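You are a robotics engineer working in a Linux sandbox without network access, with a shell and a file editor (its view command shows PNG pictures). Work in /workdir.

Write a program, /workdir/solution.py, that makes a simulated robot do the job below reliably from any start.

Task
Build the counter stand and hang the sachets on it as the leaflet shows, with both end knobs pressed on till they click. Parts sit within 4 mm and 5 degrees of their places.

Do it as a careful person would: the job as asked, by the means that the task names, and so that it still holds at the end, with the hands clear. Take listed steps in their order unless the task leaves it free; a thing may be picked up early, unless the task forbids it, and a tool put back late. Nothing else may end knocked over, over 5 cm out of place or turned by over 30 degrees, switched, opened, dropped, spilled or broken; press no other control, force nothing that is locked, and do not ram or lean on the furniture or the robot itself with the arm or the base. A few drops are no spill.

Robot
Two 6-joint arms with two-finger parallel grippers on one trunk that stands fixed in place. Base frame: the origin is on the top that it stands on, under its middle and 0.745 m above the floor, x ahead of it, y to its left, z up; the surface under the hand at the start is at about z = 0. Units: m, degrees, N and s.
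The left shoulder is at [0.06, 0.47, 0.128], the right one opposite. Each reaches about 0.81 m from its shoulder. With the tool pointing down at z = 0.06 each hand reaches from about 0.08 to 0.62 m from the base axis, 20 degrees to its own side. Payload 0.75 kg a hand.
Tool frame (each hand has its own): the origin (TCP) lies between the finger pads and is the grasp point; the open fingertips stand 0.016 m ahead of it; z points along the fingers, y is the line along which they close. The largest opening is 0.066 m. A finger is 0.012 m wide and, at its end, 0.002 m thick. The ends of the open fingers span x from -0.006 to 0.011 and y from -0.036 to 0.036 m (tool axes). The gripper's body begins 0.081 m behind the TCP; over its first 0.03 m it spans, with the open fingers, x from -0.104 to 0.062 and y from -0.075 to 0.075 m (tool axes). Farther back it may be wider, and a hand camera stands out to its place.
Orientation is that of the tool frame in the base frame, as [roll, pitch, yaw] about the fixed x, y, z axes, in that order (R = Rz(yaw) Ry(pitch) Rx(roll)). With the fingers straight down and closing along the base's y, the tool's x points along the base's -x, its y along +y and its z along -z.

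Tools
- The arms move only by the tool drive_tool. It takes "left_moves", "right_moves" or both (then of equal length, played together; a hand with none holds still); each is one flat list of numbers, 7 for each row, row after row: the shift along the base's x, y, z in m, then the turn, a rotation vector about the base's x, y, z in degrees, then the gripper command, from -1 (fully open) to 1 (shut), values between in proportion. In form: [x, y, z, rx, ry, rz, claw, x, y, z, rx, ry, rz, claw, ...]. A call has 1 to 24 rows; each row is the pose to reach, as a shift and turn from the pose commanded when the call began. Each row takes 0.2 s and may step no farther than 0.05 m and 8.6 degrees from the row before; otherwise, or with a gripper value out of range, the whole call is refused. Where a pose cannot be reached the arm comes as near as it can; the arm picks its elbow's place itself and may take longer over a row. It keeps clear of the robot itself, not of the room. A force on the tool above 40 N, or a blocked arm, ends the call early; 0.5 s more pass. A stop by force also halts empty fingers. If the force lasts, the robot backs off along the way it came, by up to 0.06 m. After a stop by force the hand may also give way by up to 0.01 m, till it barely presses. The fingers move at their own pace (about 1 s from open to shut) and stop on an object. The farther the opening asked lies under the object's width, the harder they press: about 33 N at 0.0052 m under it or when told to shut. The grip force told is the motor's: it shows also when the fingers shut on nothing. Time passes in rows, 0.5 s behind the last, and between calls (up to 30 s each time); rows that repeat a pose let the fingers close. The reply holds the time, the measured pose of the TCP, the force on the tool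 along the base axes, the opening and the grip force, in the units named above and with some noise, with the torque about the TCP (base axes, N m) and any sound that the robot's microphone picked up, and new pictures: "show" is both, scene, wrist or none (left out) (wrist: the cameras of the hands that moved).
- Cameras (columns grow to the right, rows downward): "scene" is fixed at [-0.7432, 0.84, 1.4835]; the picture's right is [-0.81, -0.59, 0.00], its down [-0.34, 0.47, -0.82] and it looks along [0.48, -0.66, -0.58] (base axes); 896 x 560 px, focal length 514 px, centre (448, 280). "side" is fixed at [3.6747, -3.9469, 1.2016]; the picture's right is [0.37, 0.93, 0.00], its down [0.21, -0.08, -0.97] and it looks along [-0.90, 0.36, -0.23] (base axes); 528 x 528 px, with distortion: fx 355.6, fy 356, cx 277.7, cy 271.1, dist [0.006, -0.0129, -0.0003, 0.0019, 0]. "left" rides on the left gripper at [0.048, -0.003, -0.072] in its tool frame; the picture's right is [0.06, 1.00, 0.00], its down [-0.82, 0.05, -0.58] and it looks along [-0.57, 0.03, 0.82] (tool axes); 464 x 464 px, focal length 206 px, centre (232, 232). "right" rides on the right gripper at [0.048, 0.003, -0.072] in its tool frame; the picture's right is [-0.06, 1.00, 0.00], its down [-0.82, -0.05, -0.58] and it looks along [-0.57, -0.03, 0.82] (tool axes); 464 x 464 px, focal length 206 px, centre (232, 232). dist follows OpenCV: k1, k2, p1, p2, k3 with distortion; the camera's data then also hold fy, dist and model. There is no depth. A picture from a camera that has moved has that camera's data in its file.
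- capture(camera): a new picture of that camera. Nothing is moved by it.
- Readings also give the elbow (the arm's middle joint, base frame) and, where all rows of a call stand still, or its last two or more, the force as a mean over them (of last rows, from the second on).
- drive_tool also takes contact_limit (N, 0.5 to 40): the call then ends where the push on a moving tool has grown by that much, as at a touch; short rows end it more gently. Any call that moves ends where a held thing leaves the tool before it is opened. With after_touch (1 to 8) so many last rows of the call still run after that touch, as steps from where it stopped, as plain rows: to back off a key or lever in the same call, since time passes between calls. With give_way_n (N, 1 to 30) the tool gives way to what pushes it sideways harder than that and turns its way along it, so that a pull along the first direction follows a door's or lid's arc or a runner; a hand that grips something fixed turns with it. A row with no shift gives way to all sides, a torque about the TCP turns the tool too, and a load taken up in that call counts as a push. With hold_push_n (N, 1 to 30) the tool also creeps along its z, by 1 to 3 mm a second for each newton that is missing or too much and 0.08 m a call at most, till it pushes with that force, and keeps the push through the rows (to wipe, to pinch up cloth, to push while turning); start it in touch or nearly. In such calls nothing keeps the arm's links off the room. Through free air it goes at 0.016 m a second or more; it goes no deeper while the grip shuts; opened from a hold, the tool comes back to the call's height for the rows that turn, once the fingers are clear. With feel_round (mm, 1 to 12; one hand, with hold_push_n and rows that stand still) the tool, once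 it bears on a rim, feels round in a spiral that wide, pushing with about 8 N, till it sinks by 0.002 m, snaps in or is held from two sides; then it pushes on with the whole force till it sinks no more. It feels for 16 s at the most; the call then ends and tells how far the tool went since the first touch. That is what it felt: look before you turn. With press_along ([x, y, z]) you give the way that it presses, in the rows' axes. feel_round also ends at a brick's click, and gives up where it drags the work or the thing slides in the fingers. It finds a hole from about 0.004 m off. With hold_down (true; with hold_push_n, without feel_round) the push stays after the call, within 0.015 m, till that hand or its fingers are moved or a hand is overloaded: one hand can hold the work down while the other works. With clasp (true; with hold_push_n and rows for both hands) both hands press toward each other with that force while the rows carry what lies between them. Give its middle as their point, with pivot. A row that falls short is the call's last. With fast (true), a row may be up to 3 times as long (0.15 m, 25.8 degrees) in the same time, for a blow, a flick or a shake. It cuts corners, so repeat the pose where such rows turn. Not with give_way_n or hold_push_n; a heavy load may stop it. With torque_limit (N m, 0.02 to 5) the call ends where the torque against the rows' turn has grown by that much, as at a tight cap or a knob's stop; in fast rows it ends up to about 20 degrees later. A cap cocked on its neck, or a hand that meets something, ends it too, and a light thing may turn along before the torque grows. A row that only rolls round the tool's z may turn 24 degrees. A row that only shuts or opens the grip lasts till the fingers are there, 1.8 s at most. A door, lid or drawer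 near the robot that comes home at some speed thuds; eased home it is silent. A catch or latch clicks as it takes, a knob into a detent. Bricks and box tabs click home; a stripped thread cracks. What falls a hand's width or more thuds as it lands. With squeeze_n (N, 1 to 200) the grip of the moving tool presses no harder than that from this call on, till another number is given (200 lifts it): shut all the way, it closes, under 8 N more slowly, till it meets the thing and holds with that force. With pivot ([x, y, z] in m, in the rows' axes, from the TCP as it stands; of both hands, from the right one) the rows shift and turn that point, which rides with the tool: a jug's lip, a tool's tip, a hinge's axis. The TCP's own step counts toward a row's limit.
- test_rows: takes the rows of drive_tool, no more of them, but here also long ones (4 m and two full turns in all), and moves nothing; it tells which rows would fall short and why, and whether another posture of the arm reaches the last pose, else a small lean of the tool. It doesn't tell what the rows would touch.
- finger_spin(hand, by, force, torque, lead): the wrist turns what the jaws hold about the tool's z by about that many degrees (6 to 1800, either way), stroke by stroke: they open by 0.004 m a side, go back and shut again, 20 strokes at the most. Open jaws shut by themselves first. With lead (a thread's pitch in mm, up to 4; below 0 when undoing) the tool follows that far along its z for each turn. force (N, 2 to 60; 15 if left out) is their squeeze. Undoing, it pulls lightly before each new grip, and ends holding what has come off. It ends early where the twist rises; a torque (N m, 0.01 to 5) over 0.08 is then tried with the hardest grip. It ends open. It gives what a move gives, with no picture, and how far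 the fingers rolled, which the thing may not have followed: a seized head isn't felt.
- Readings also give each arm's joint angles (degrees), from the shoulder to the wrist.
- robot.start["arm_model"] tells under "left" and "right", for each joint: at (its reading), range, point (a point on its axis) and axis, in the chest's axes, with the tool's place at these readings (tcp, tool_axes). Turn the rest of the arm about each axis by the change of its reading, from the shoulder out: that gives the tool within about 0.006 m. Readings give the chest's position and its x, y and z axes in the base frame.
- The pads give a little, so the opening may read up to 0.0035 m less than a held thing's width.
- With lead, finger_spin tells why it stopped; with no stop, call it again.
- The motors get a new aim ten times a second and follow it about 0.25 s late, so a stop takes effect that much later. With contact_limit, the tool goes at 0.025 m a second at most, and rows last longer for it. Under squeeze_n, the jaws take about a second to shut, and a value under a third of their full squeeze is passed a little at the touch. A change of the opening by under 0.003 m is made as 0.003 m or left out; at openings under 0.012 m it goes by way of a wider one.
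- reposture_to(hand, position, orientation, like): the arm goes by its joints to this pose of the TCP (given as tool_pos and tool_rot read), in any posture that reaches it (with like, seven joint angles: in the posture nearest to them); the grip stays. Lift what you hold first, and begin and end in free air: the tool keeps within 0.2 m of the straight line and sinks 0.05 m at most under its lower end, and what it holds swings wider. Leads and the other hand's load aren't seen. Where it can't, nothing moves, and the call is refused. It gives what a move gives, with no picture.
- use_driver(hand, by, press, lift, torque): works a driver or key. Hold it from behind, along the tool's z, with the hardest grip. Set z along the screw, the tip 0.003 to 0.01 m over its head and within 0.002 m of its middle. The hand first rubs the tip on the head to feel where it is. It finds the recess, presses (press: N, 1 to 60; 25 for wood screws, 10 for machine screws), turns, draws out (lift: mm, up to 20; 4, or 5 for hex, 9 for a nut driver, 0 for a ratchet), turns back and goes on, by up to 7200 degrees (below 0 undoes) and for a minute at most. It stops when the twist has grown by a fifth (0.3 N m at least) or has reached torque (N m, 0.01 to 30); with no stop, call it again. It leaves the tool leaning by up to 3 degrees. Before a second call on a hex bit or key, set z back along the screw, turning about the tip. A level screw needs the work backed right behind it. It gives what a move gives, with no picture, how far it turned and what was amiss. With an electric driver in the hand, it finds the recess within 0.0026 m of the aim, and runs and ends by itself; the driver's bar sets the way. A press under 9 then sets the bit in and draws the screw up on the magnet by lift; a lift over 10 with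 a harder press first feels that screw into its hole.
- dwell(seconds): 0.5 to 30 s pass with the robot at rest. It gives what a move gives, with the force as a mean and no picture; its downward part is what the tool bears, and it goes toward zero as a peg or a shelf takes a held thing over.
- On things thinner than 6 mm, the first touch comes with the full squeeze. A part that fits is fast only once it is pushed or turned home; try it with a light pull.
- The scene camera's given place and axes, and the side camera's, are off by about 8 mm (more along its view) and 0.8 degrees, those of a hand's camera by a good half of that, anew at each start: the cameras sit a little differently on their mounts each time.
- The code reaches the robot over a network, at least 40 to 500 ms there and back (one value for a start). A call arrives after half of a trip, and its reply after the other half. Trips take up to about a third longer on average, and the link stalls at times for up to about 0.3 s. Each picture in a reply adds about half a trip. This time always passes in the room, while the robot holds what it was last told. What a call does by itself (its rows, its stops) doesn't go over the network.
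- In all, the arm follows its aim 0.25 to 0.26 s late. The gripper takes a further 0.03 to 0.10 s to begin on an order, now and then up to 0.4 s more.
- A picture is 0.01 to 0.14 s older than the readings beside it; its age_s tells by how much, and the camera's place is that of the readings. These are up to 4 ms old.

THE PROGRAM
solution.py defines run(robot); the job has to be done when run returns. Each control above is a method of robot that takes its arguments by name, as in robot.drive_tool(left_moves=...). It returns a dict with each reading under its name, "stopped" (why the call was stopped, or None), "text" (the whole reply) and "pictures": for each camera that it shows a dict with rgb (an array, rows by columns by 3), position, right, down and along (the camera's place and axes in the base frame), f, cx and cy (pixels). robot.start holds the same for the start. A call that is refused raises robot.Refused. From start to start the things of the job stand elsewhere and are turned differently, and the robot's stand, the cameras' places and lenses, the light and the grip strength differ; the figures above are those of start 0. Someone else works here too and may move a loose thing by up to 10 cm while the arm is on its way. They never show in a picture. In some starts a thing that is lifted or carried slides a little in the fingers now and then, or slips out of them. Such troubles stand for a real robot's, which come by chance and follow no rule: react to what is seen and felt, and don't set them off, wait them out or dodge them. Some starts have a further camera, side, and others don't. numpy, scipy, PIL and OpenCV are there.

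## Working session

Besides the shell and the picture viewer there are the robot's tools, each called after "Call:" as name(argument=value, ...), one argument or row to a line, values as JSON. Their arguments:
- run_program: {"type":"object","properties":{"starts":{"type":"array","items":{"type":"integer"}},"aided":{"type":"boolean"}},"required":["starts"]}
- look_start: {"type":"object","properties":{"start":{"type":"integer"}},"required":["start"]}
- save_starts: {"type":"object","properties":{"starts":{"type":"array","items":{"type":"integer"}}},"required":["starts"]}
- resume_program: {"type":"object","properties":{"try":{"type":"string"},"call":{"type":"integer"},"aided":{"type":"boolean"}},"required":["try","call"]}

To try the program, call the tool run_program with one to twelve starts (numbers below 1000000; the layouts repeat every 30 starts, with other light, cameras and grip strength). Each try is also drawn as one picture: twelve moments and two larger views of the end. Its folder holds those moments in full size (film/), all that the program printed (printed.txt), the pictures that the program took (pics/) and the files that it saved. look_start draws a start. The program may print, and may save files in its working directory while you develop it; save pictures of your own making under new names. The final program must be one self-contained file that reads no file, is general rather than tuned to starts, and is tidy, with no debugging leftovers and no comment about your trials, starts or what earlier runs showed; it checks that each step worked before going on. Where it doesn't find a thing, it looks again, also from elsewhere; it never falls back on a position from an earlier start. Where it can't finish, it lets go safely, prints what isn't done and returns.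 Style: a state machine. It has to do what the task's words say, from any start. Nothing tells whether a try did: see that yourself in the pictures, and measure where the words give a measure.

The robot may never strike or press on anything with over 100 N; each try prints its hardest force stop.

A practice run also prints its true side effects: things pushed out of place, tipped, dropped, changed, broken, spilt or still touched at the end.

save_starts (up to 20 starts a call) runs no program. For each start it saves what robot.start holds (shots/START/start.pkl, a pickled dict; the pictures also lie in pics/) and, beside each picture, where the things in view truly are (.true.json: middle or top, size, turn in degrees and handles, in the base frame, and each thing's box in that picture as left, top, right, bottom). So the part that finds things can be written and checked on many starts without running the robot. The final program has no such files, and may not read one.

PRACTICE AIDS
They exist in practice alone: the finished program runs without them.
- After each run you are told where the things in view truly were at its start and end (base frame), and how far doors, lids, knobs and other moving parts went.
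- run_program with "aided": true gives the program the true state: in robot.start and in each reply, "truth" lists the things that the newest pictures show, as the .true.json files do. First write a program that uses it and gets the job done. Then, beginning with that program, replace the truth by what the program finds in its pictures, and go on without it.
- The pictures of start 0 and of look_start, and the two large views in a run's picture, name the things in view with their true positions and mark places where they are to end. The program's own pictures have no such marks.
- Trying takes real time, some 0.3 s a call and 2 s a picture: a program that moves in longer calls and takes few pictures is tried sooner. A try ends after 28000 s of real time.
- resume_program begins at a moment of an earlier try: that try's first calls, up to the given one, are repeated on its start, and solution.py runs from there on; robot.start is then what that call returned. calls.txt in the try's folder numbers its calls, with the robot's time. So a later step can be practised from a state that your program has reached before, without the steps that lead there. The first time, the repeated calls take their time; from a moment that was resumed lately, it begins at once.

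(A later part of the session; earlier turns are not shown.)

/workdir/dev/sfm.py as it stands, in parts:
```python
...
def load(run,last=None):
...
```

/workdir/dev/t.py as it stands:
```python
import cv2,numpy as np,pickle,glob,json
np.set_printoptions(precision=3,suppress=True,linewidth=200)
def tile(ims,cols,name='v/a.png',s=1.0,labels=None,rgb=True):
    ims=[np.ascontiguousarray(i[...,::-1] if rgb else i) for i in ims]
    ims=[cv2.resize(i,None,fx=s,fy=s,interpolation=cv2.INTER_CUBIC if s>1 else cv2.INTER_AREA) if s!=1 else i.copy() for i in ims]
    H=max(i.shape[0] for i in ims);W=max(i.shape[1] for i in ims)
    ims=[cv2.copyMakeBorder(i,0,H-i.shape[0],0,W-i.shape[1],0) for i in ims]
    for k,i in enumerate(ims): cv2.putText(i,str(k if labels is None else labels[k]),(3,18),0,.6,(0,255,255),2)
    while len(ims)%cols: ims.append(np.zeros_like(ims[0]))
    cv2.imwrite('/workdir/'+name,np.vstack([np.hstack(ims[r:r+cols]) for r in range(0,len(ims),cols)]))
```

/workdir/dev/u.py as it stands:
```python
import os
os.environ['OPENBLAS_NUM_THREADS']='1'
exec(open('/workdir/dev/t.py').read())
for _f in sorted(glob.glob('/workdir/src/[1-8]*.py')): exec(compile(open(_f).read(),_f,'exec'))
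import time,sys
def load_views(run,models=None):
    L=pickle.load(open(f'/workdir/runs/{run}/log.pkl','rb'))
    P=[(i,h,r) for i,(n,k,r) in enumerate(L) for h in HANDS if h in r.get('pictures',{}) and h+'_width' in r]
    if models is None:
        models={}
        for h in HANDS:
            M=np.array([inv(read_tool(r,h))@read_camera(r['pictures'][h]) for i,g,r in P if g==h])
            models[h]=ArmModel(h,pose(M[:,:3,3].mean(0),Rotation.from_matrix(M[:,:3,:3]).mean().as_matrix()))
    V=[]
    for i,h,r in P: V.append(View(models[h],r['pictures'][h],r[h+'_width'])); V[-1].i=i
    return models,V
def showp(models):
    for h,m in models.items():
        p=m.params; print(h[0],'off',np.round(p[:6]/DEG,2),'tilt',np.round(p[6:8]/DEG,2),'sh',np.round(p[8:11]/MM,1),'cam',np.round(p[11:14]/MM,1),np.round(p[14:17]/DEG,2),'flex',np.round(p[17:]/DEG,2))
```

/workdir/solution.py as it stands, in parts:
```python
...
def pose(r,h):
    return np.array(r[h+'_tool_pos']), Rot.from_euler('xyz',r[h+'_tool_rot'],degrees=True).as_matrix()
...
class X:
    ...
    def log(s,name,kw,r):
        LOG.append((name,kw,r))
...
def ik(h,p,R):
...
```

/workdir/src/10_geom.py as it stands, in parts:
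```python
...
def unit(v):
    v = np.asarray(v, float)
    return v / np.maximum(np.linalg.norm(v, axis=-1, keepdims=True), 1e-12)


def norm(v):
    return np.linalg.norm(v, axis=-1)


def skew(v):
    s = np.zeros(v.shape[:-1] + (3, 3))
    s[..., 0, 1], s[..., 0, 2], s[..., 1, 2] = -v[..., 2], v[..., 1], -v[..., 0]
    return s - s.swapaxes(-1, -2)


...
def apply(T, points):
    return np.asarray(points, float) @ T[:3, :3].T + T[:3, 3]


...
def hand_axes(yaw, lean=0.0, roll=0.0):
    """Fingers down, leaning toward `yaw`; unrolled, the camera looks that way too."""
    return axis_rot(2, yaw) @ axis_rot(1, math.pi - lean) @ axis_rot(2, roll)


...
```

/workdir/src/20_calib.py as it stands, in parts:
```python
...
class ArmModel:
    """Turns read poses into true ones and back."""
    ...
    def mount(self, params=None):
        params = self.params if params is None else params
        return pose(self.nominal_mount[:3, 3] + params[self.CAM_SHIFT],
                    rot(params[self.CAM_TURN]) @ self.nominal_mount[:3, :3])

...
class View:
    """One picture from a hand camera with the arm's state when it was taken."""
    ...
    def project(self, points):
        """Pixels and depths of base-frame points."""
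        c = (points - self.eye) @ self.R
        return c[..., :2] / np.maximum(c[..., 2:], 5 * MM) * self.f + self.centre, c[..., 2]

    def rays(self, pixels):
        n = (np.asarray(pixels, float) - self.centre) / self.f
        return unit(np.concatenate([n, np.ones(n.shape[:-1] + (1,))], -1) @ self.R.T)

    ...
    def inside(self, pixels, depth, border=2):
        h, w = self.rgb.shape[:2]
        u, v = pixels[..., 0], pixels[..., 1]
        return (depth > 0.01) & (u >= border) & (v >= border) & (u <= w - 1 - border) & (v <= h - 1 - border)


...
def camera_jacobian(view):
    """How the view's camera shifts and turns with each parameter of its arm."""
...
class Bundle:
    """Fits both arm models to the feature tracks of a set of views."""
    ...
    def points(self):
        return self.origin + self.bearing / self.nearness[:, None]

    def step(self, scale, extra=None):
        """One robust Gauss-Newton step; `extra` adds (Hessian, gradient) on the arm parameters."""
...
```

View /workdir/v/a.png

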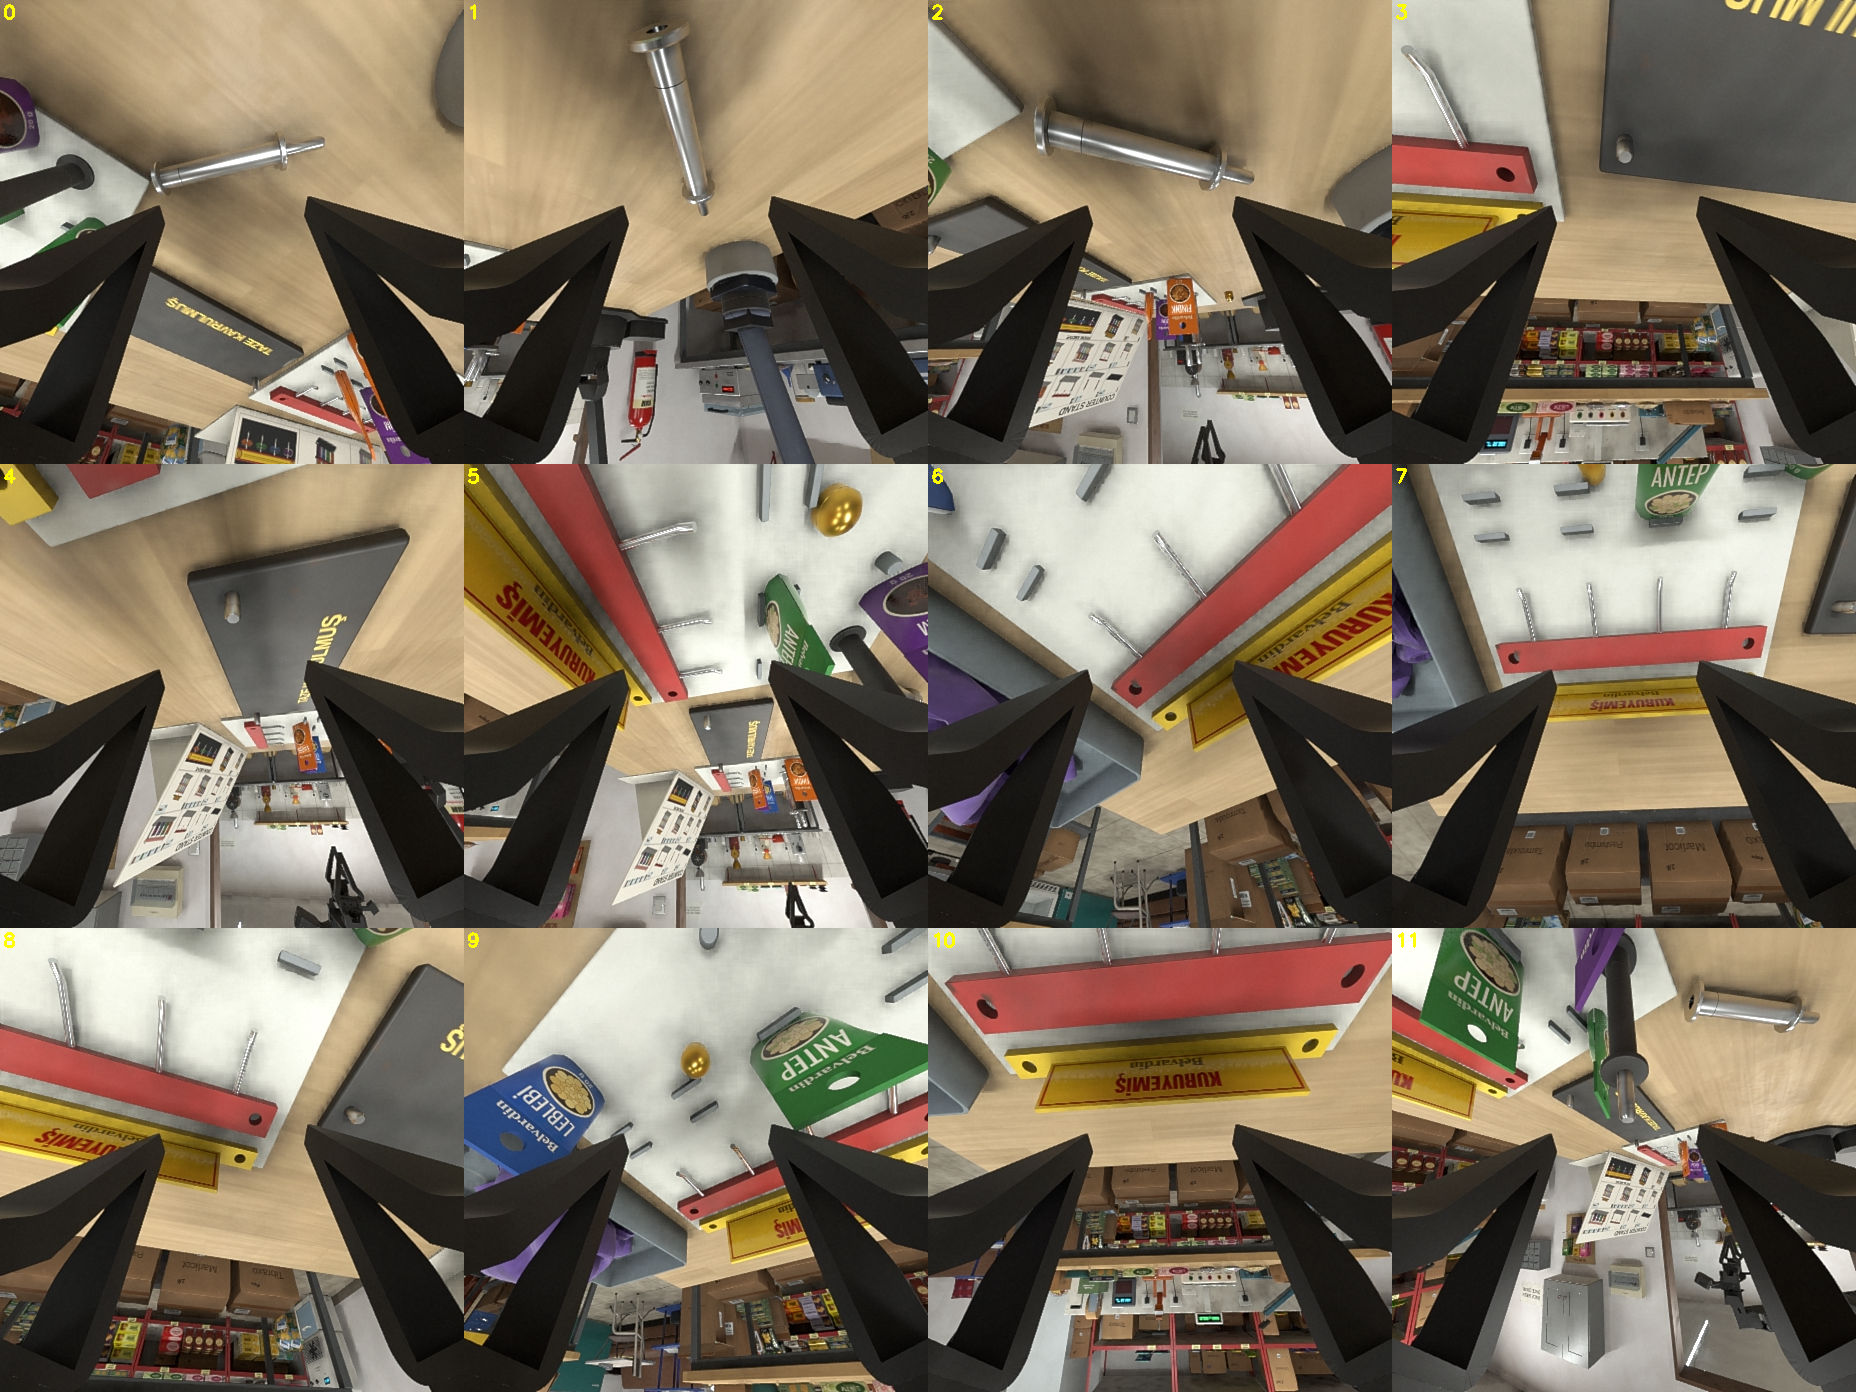

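View /workdir/v/b.png

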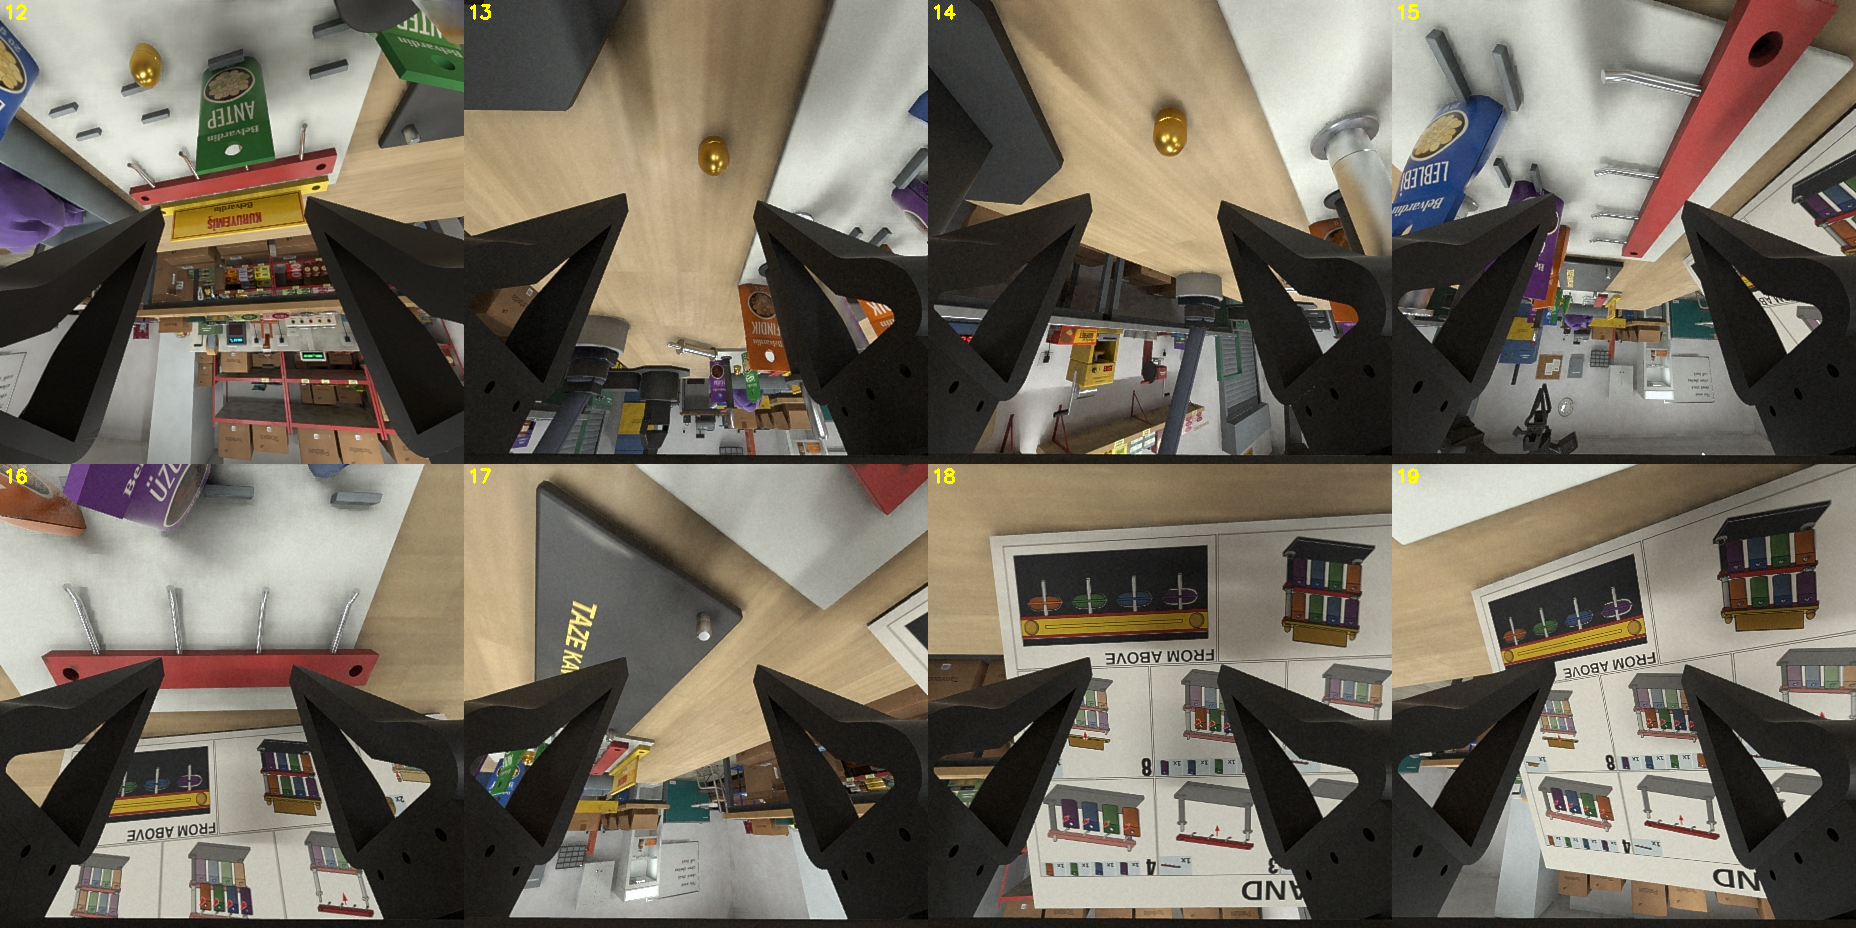

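```bash
cd /workdir; cat >> dev/u.py <<'E'
def ortho(v,O,U,W,ur,wr,s=5,grid=10):
    "image of the plane O+u*U+w*W (mm ranges), s px/mm, w upward"
    u=np.arange(ur[0]*s,ur[1]*s)/s; w=np.arange(wr[1]*s,wr[0]*s,-1)/s
    P=np.array(O)+u[None,:,None]*MM*np.array(U)+w[:,None,None]*MM*np.array(W)
    px,_=v.project(P); im=cv2.remap(v.rgb,px[...,0].astype('f4'),px[...,1].astype('f4'),cv2.INTER_CUBIC); o=im.copy()
    for a in range(-300,300,grid):
        if ur[0]<=a<ur[1]: x=int((a-ur[0])*s); cv2.line(o,(x,0),(x,9999),(0,255,255),1); cv2.putText(im,str(a),(x-6,im.shape[0]-3),0,.38,(0,0,255),1)
        if wr[0]<=a<wr[1]: y=int((wr[1]-a)*s); cv2.line(o,(0,y),(9999,y),(0,255,255),1); cv2.putText(im,str(a),(0,y+4),0,.38,(0,0,255),1)
    return cv2.addWeighted(im,.75,o,.25,0)
def tri(obs):
    A=np.zeros((3,3));b=np.zeros(3)
    for v,p in obs: d=v.rays(p); M=np.eye(3)-np.outer(d,d); A+=M;b+=M@v.eye
    X=np.linalg.solve(A,b); return X
E
python3 - <<'E'
exec(open('dev/u.py').read())
models,V=load_views('005_start17'); V=[v for v in V if v.width>.06][::2]+[v for v in V if v.width>.06][1:24:2]
m,V2=load_views('007_start17',models)
B=Bundle(models,V+V2[2:])
for s in [30,30,10,10,4,4,2,1,1,.7,.7]: B.step(s)
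showp(models)
X=B.points(); n=np.bincount(B.track,B.error<.7); g=(n>=4)&(np.abs(X[:,2])<.03)&(X[:,0]>0)&(X[:,0]<.6)&(np.abs(X[:,1])<.6)
import collections
print(sorted(collections.Counter(np.round(X[g,2]*1000).astype(int).tolist()).items()))
f=g&(np.abs(X[:,1])<.1)&(X[:,0]>.33)&(X[:,0]<.4); print('foot text',np.median(X[f],0))
pickle.dump(models['left'].params,open('/tmp/l.pkl','wb'))
pickle.dump({h:(m.nominal_mount,m.params) for h,m in models.items()},open('runs/007_start17/cal.pkl','wb'))
V=V2[2:]
print('rail holes',tri([(V[7],(122,193)),(V[6],(207,224)),(V[10],(58,79))]),tri([(V[7],(356,180)),(V[8],(255,191)),(V[3],(114,174)),(V[5],(209,230))]))
print('post ends',tri([(V[0],(324,143)),(V[2],(326,178)),(V[1],(240,214))]),tri([(V[1],(192,30)),(V[11],(300,73))]))
print('pin',tri([(V[3],(233,157)),(V[4],(233,153)),(V[8],(359,190))]),tri([(V[17],(241,170)),(V[4],(258,258))]))
im=V[18].rgb; H=cv2.getPerspectiveTransform(np.float32([(281,174),(91,181),(84,91),(282,82)]),np.float32([(50,50),(50+1040,50),(50+1040,50+480),(50,50+480)]))
a=cv2.warpPerspective(im,H,(1140,580),flags=cv2.INTER_CUBIC); a=np.clip(a*1.8,0,255).astype('u1')
b=cv2.resize(cv2.rotate(V[19].rgb[25:175,310:450],cv2.ROTATE_180),None,fx=3.8,fy=3.8,interpolation=cv2.INTER_CUBIC); b=np.clip(b*1.8,0,255).astype('u1')
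cv2.imwrite('v/a.png',np.hstack([a[:570],b[:570]])[...,::-1])
E
```

```text
l off [-0.85  0.36 -0.01  2.77  1.88 -0.29] tilt [ 0.38 -0.27] sh [ 0.  -0.3 -0.1] cam [ 5.9  1.6 -6.8] [-0.17 -0.01 -0.02] flex [-0.   -0.   -0.02]
r off [ 0.27 -0.3   0.19 -0.22  1.39  0.79] tilt [0.01 0.36] sh [0.  0.3 0. ] cam [ 2.5 -1.1  4.3] [-0.31 -0.11  0.02] flex [-0.   -0.01 -0.06]
[(-5, 1), (-4, 1), (-1, 1), (0, 2), (5, 4), (6, 1), (7, 4), (8, 6), (9, 5), (10, 8), (11, 3), (12, 2), (13, 8), (14, 15), (15, 19), (16, 2), (17, 2), (18, 9), (19, 8), (20, 4), (21, 1), (22, 2), (23, 5), (24, 2), (25, 1), (27, 4), (28, 2), (29, 2), (30, 1)]
foot text [ 0.344 -0.049  0.015]
rail holes [ 0.436 -0.42   0.024] [ 0.438 -0.193  0.019]
post ends [ 0.113 -0.064  0.015] [ 0.216 -0.155  0.013]
pin [ 0.411 -0.116  0.031] [0.421 0.114 0.03 ]
```

View /workdir/v/a.png

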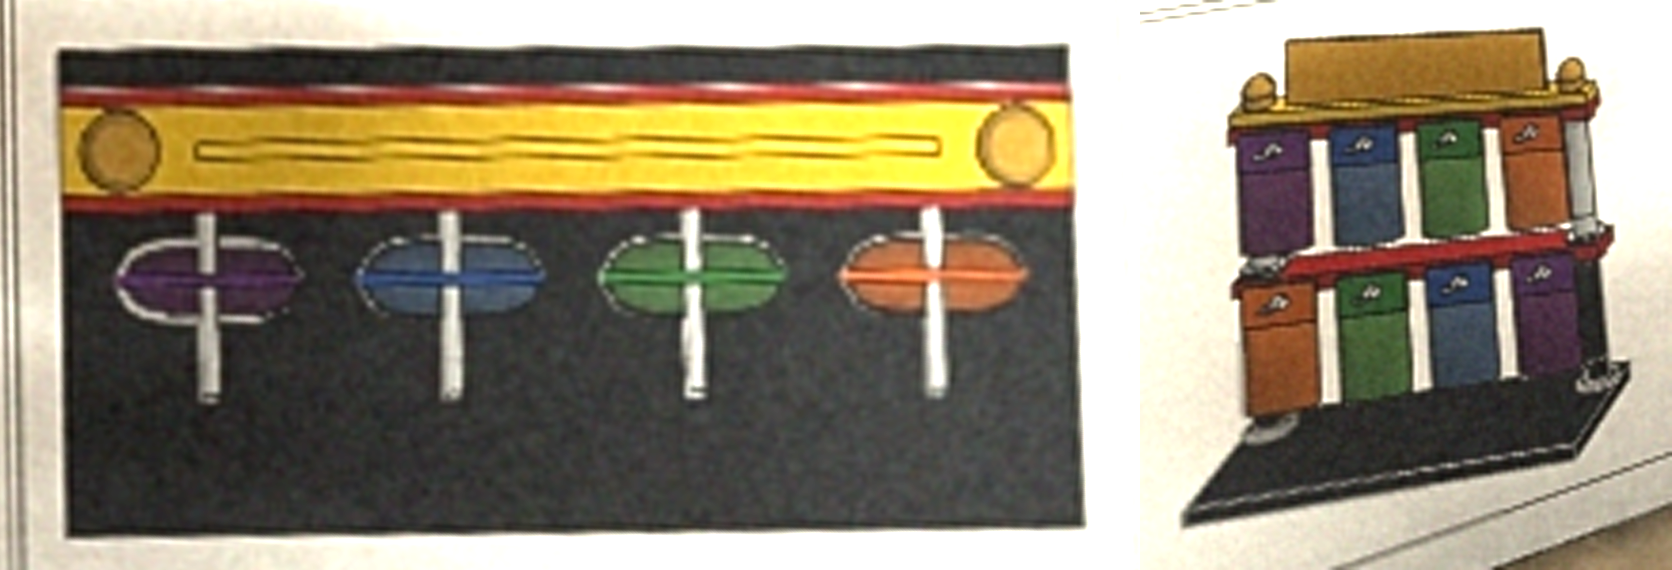

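```bash
cd /workdir; cat >> dev/u.py <<'E'
def load_cal(run,cal=None):
    C=pickle.load(open(f'/workdir/runs/{cal or run}/cal.pkl','rb')); models={h:ArmModel(h,C[h][0]) for h in C}
    for h in C: models[h].params=C[h][1]
    return load_views(run,models)
E
python3 - <<'E'
exec(open('dev/u.py').read())
m,V=load_cal('007_start17'); V=V[2:]
a=np.array([.2165,-.1545,.0145]); u=unit(np.array([.113,-.064,.0145])-a)
def across(v,a,u): return unit(np.cross(u,v.eye-a))
I=[]
I.append(ortho(V[2],a,u,across(V[2],a,u),(-10,150),(-25,25),5))
I.append(ortho(V[0],a,u,across(V[0],a,u),(-10,150),(-25,25),5))
I.append(ortho(V[1],a,np.cross(u,EZ),EZ,(-25,25),(-25,25),5))
# rail top
I.append(ortho(V[8],(.437,-.194,.0195),-EY,-EX,(-25,135),(-20,70),5))
I.append(ortho(V[3],(.437,-.194,.0195),-EY,-EX,(-25,40),(-20,70),5))
# sachet
I.append(ortho(V[9],(.331,-.274,.009),-EY,EZ,(-35,35),(-5,100),5))
I.append(ortho(V[12],(.331,-.274,.009),-EY,EZ,(-35,35),(-5,100),5))
I.append(ortho(V[10],(.488,-.31,.009),-EY,EZ,(-135,135),(-5,75),3))
def put(c,im,x,y): c[y:y+im.shape[0],x:x+im.shape[1]]=im
c=np.zeros((1290,1900,3),'u1')
put(c,I[0],0,0);put(c,I[1],810,0);put(c,I[2],1620,0);put(c,I[3],0,260);put(c,I[4],810,260);put(c,I[5],1150,260);put(c,I[6],1510,260);put(c,I[7],0,720)
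k=tri([(V[13],(250,155)),(V[14],(242,132))]); print(k)
put(c,ortho(V[14],(k[0],k[1],0),across(V[14],k,EZ),EZ,(-20,20),(-10,35),6),820,800)
p=np.array([.411,-.116,.0])
put(c,ortho(V[4],p,across(V[4],p,EZ),EZ,(-20,20),(0,45),6),1070,800)
p=np.array([.261,-.22,.009])
put(c,ortho(V[11],p,across(V[11],p,EZ),EZ,(-25,25),(90,150),6),1320,800)
pe=tri([(V[5],(232,63)),(V[7],(268,115))]); print('peg tip',pe)
put(c,ortho(V[5],(.437,pe[1],.009),-EX,EZ,(0,75),(-5,25),8),0,980)
cv2.imwrite('v/a.png',c[:1230,:,::-1])
E
```

```text
[0.179 0.345 0.011]
peg tip [ 0.368 -0.243 -0.284]
```

View /workdir/v/a.png

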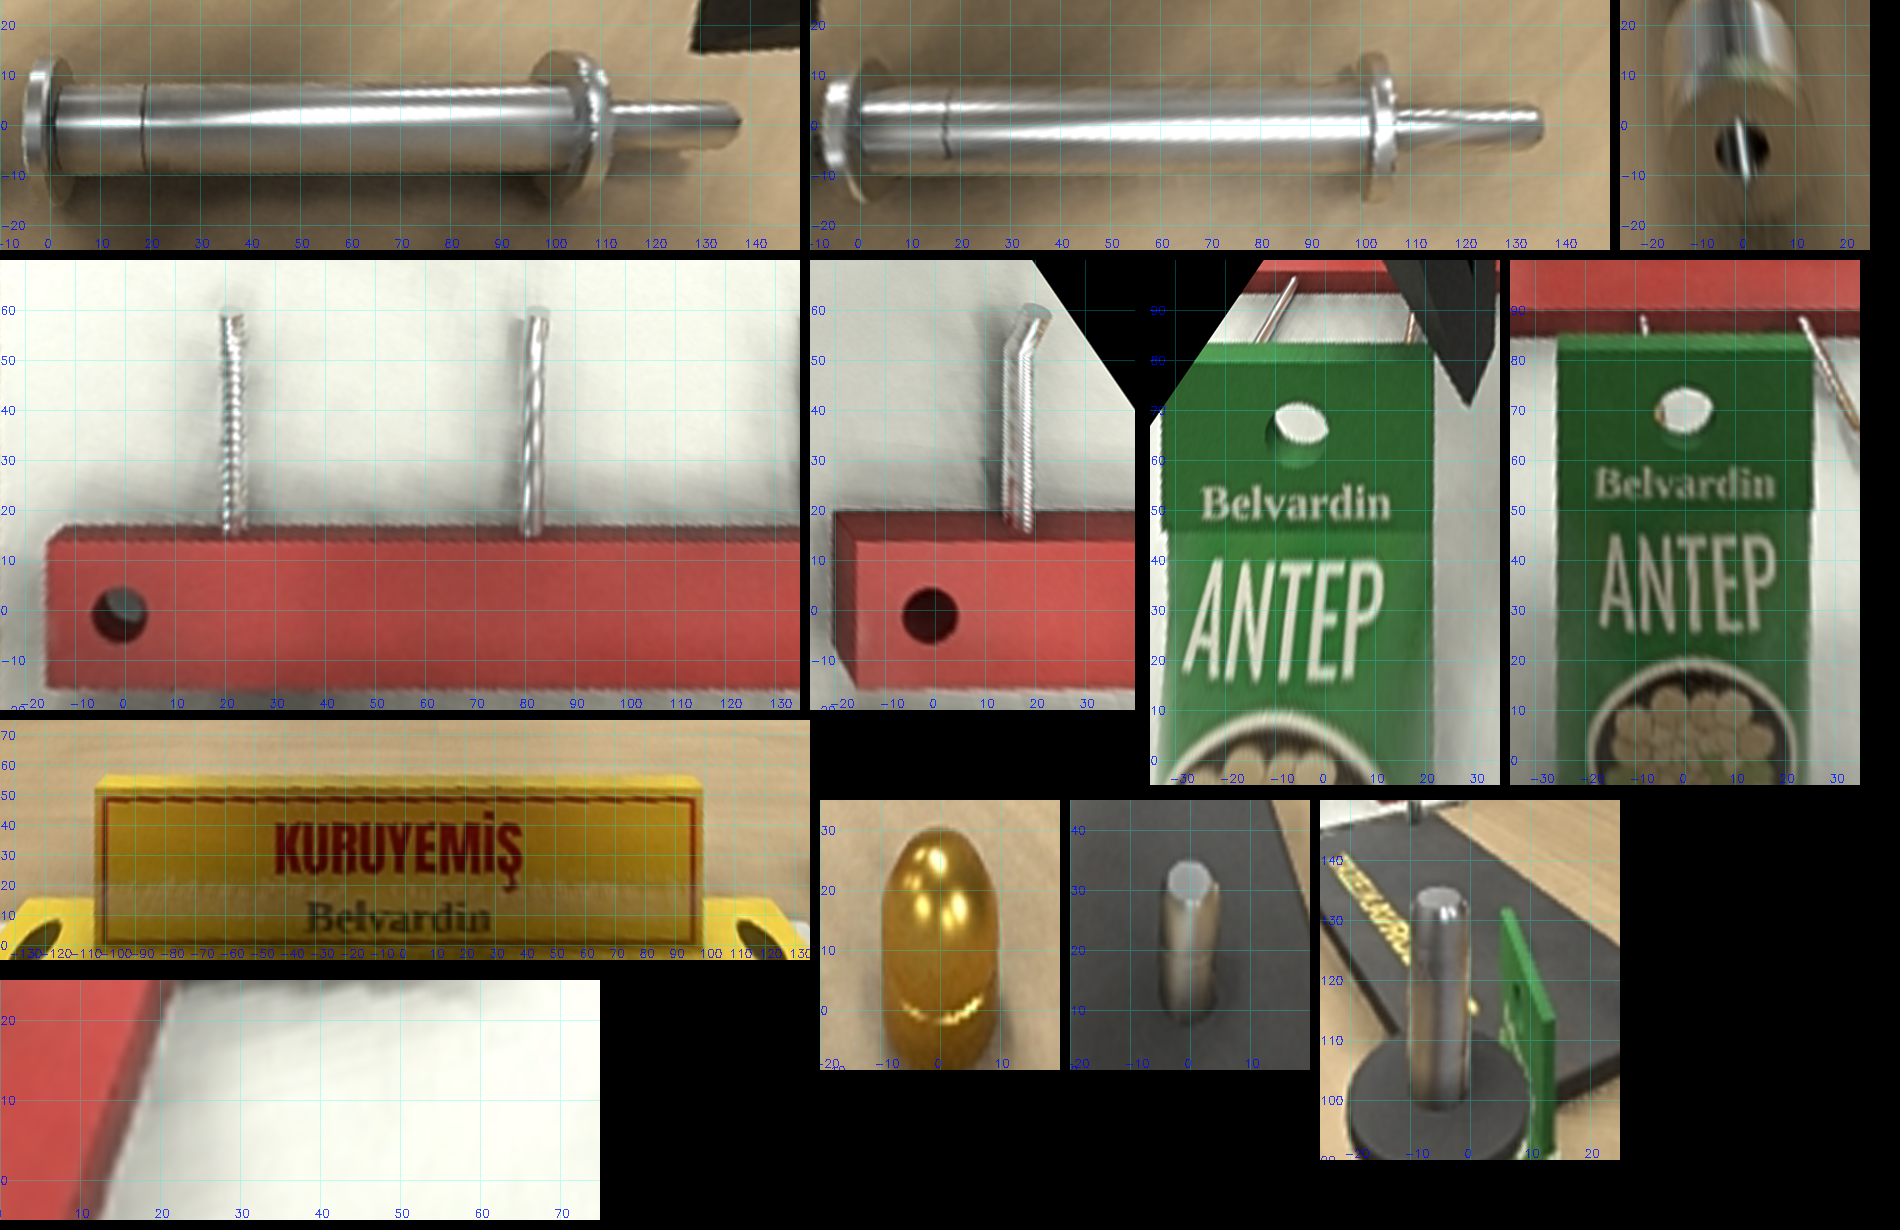

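```bash
cd /workdir
cat > /tmp/sv.py <<'E'
exec(open('/workdir/dev/u.py').read())
m,V=load_cal('007_start17'); M=m['left']; M.params=M.params*0
rng=np.random.default_rng(3)
G=np.array([(x,y,z) for x in np.arange(.08,.6,.03) for y in np.arange(-.06,.68,.03) for z in (0.01,.09) if np.hypot(x-.06,y-.47)>.1 and np.hypot(x-.06,y-.47)<.62])
C=[]
while len(C)<2500:
    c=(round(rng.uniform(.18,.36),2),round(rng.uniform(.17,.55),2),round(rng.uniform(.21,.32),2),round(rng.uniform(-170,130)/10)*10,round(rng.uniform(-15,35)/5)*5,round(rng.choice([0,0,rng.uniform(-90,90)])/10)*10)
    T=pose(c[:3],hand_axes(c[3]*DEG,c[4]*DEG,c[5]*DEG)); q=ik('left',T); d=q/DEG
    if not(-70<d[1]<50 and 35<d[2]<150 and abs(d[3])<50 and 40<d[4]<112 and abs(d[5])<140) or np.hypot(c[0]-.06,c[1]-.47)<.2: continue
    corners=apply(T,[(x,y,z) for x in(-.11,.065) for y in(-.075,.075) for z in(-.08,-.16)])
    if corners[:,1].min()<.06 or corners[:,0].max()>.47: continue
    v=View(M,dict(rgb=V[0].rgb,f=205.6,cx=232,cy=232,position=(T@M.mount())[:3,3],right=(T@M.mount())[:3,0],down=(T@M.mount())[:3,1],along=(T@M.mount())[:3,2]),.066)
    px,z=v.project(G); ok=v.inside(px,z,12)&((px[:,1]<190+.25*np.maximum(np.abs(px[:,0]-232)-75,0))|(np.abs(px[:,0]-232)<55))
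    dirs=unit(v.eye-G); ok&=dirs[:,2]>.5
    J=camera_jacobian(v)/np.r_[[.0004]*3,[.0006]*3][:,None]*ArmModel.SIGMA
    C.append((c,q,ok*np.minimum(1,(.3/z))**1.0,dirs,np.hstack([J,np.vstack([np.hstack([np.eye(3),-skew(v.eye)])/.0004,np.hstack([np.zeros((3,3)),np.eye(3)])/.0006])*0])))
def score(S):
    n=sum(C[i][2] for i in S); md=sum(C[i][2][:,None]*C[i][3] for i in S); div=n-norm(md)
    H=np.eye(26)+sum(C[i][4].T@C[i][4] for i in S)
    return np.mean(np.log(.2+np.minimum(n,5))+.6*np.log(.05+np.minimum(div,.8)))+.02*np.linalg.slogdet(H)[1]
S=list(rng.choice(len(C),12))
for rep in range(2):
    for k in range(12): S[k]=max(range(len(C)),key=lambda i:score(S[:k]+[i]+S[k+1:]))
n=sum(C[i][2]>0 for i in S); print(np.percentile(n,[0,2,10,50]),G[n<2])
Q=np.array([C[i][1] for i in S]); D=np.abs(Q[:,None]-Q[None]).max(2); q0=ik('left',pose((.33,.22,.24),hand_axes(0))); d0=np.abs(Q-q0).max(1)
o=list(range(12)); L=lambda o:d0[o[0]]+sum(D[a,b] for a,b in zip(o,o[1:]))
for it in range(20000):
    a,b=sorted(rng.choice(13,2)); p=o[:a]+o[a:b][::-1]+o[b:]
    if L(p)<L(o)+.3*rng.random()*(1-it/15000): o=p
print(L(o)/DEG); print([tuple(float(x) if k<3 else int(x) for k,x in enumerate(C[S[i]][0])) for i in o]); print(np.round(Q[o]/DEG))
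E
python3 /tmp/sv.py
```

```text
[1. 2. 3. 6.] [[ 0.08  0.66  0.09]
 [ 0.23 -0.06  0.09]
 [ 0.56  0.66  0.09]
 [ 0.59  0.21  0.09]
 [ 0.59  0.66  0.09]]
430.7935175740989
[(0.19, 0.2, 0.32, 110, 0, 90), (0.35, 0.18, 0.31, 80, -15, 0), (0.35, 0.18, 0.31, 80, -15, 0), (0.35, 0.22, 0.29, 60, 25, 0), (0.35, 0.34, 0.31, 70, 30, 0), (0.2, 0.18, 0.31, -50, 35, 0), (0.19, 0.3, 0.3, -50, 35, 0), (0.35, 0.54, 0.32, -50, 30, 0), (0.26, 0.55, 0.32, -60, 20, 0), (0.33, 0.55, 0.32, -30, 0, 70), (0.25, 0.55, 0.29, -110, -15, 0), (0.32, 0.2, 0.31, -140, 20, 0)]
[[ -64.   -9.   82.    0.  107.  -84.]
 [ -39.    7.   67.  -13.   99. -122.]
 [ -39.    7.   67.  -13.   99. -122.]
 [ -53.   10.   68.   24.  110. -106.]
 [ -41.   -3.   83.   30.  109. -104.]
 [ -72.  -27.  107.   13.   67.  -23.]
 [ -56.  -49.  121.    3.   73.   -6.]
 [  33.  -16.   94.  -30.   97.   78.]
 [  40.  -25.   99.  -21.  108.   94.]
 [  17.  -12.   86.   -0.  107.  117.]
 [  10.  -34.  110.   13.   96.  123.]
 [ -36.    7.   68.  -21.  109.   98.]]
```

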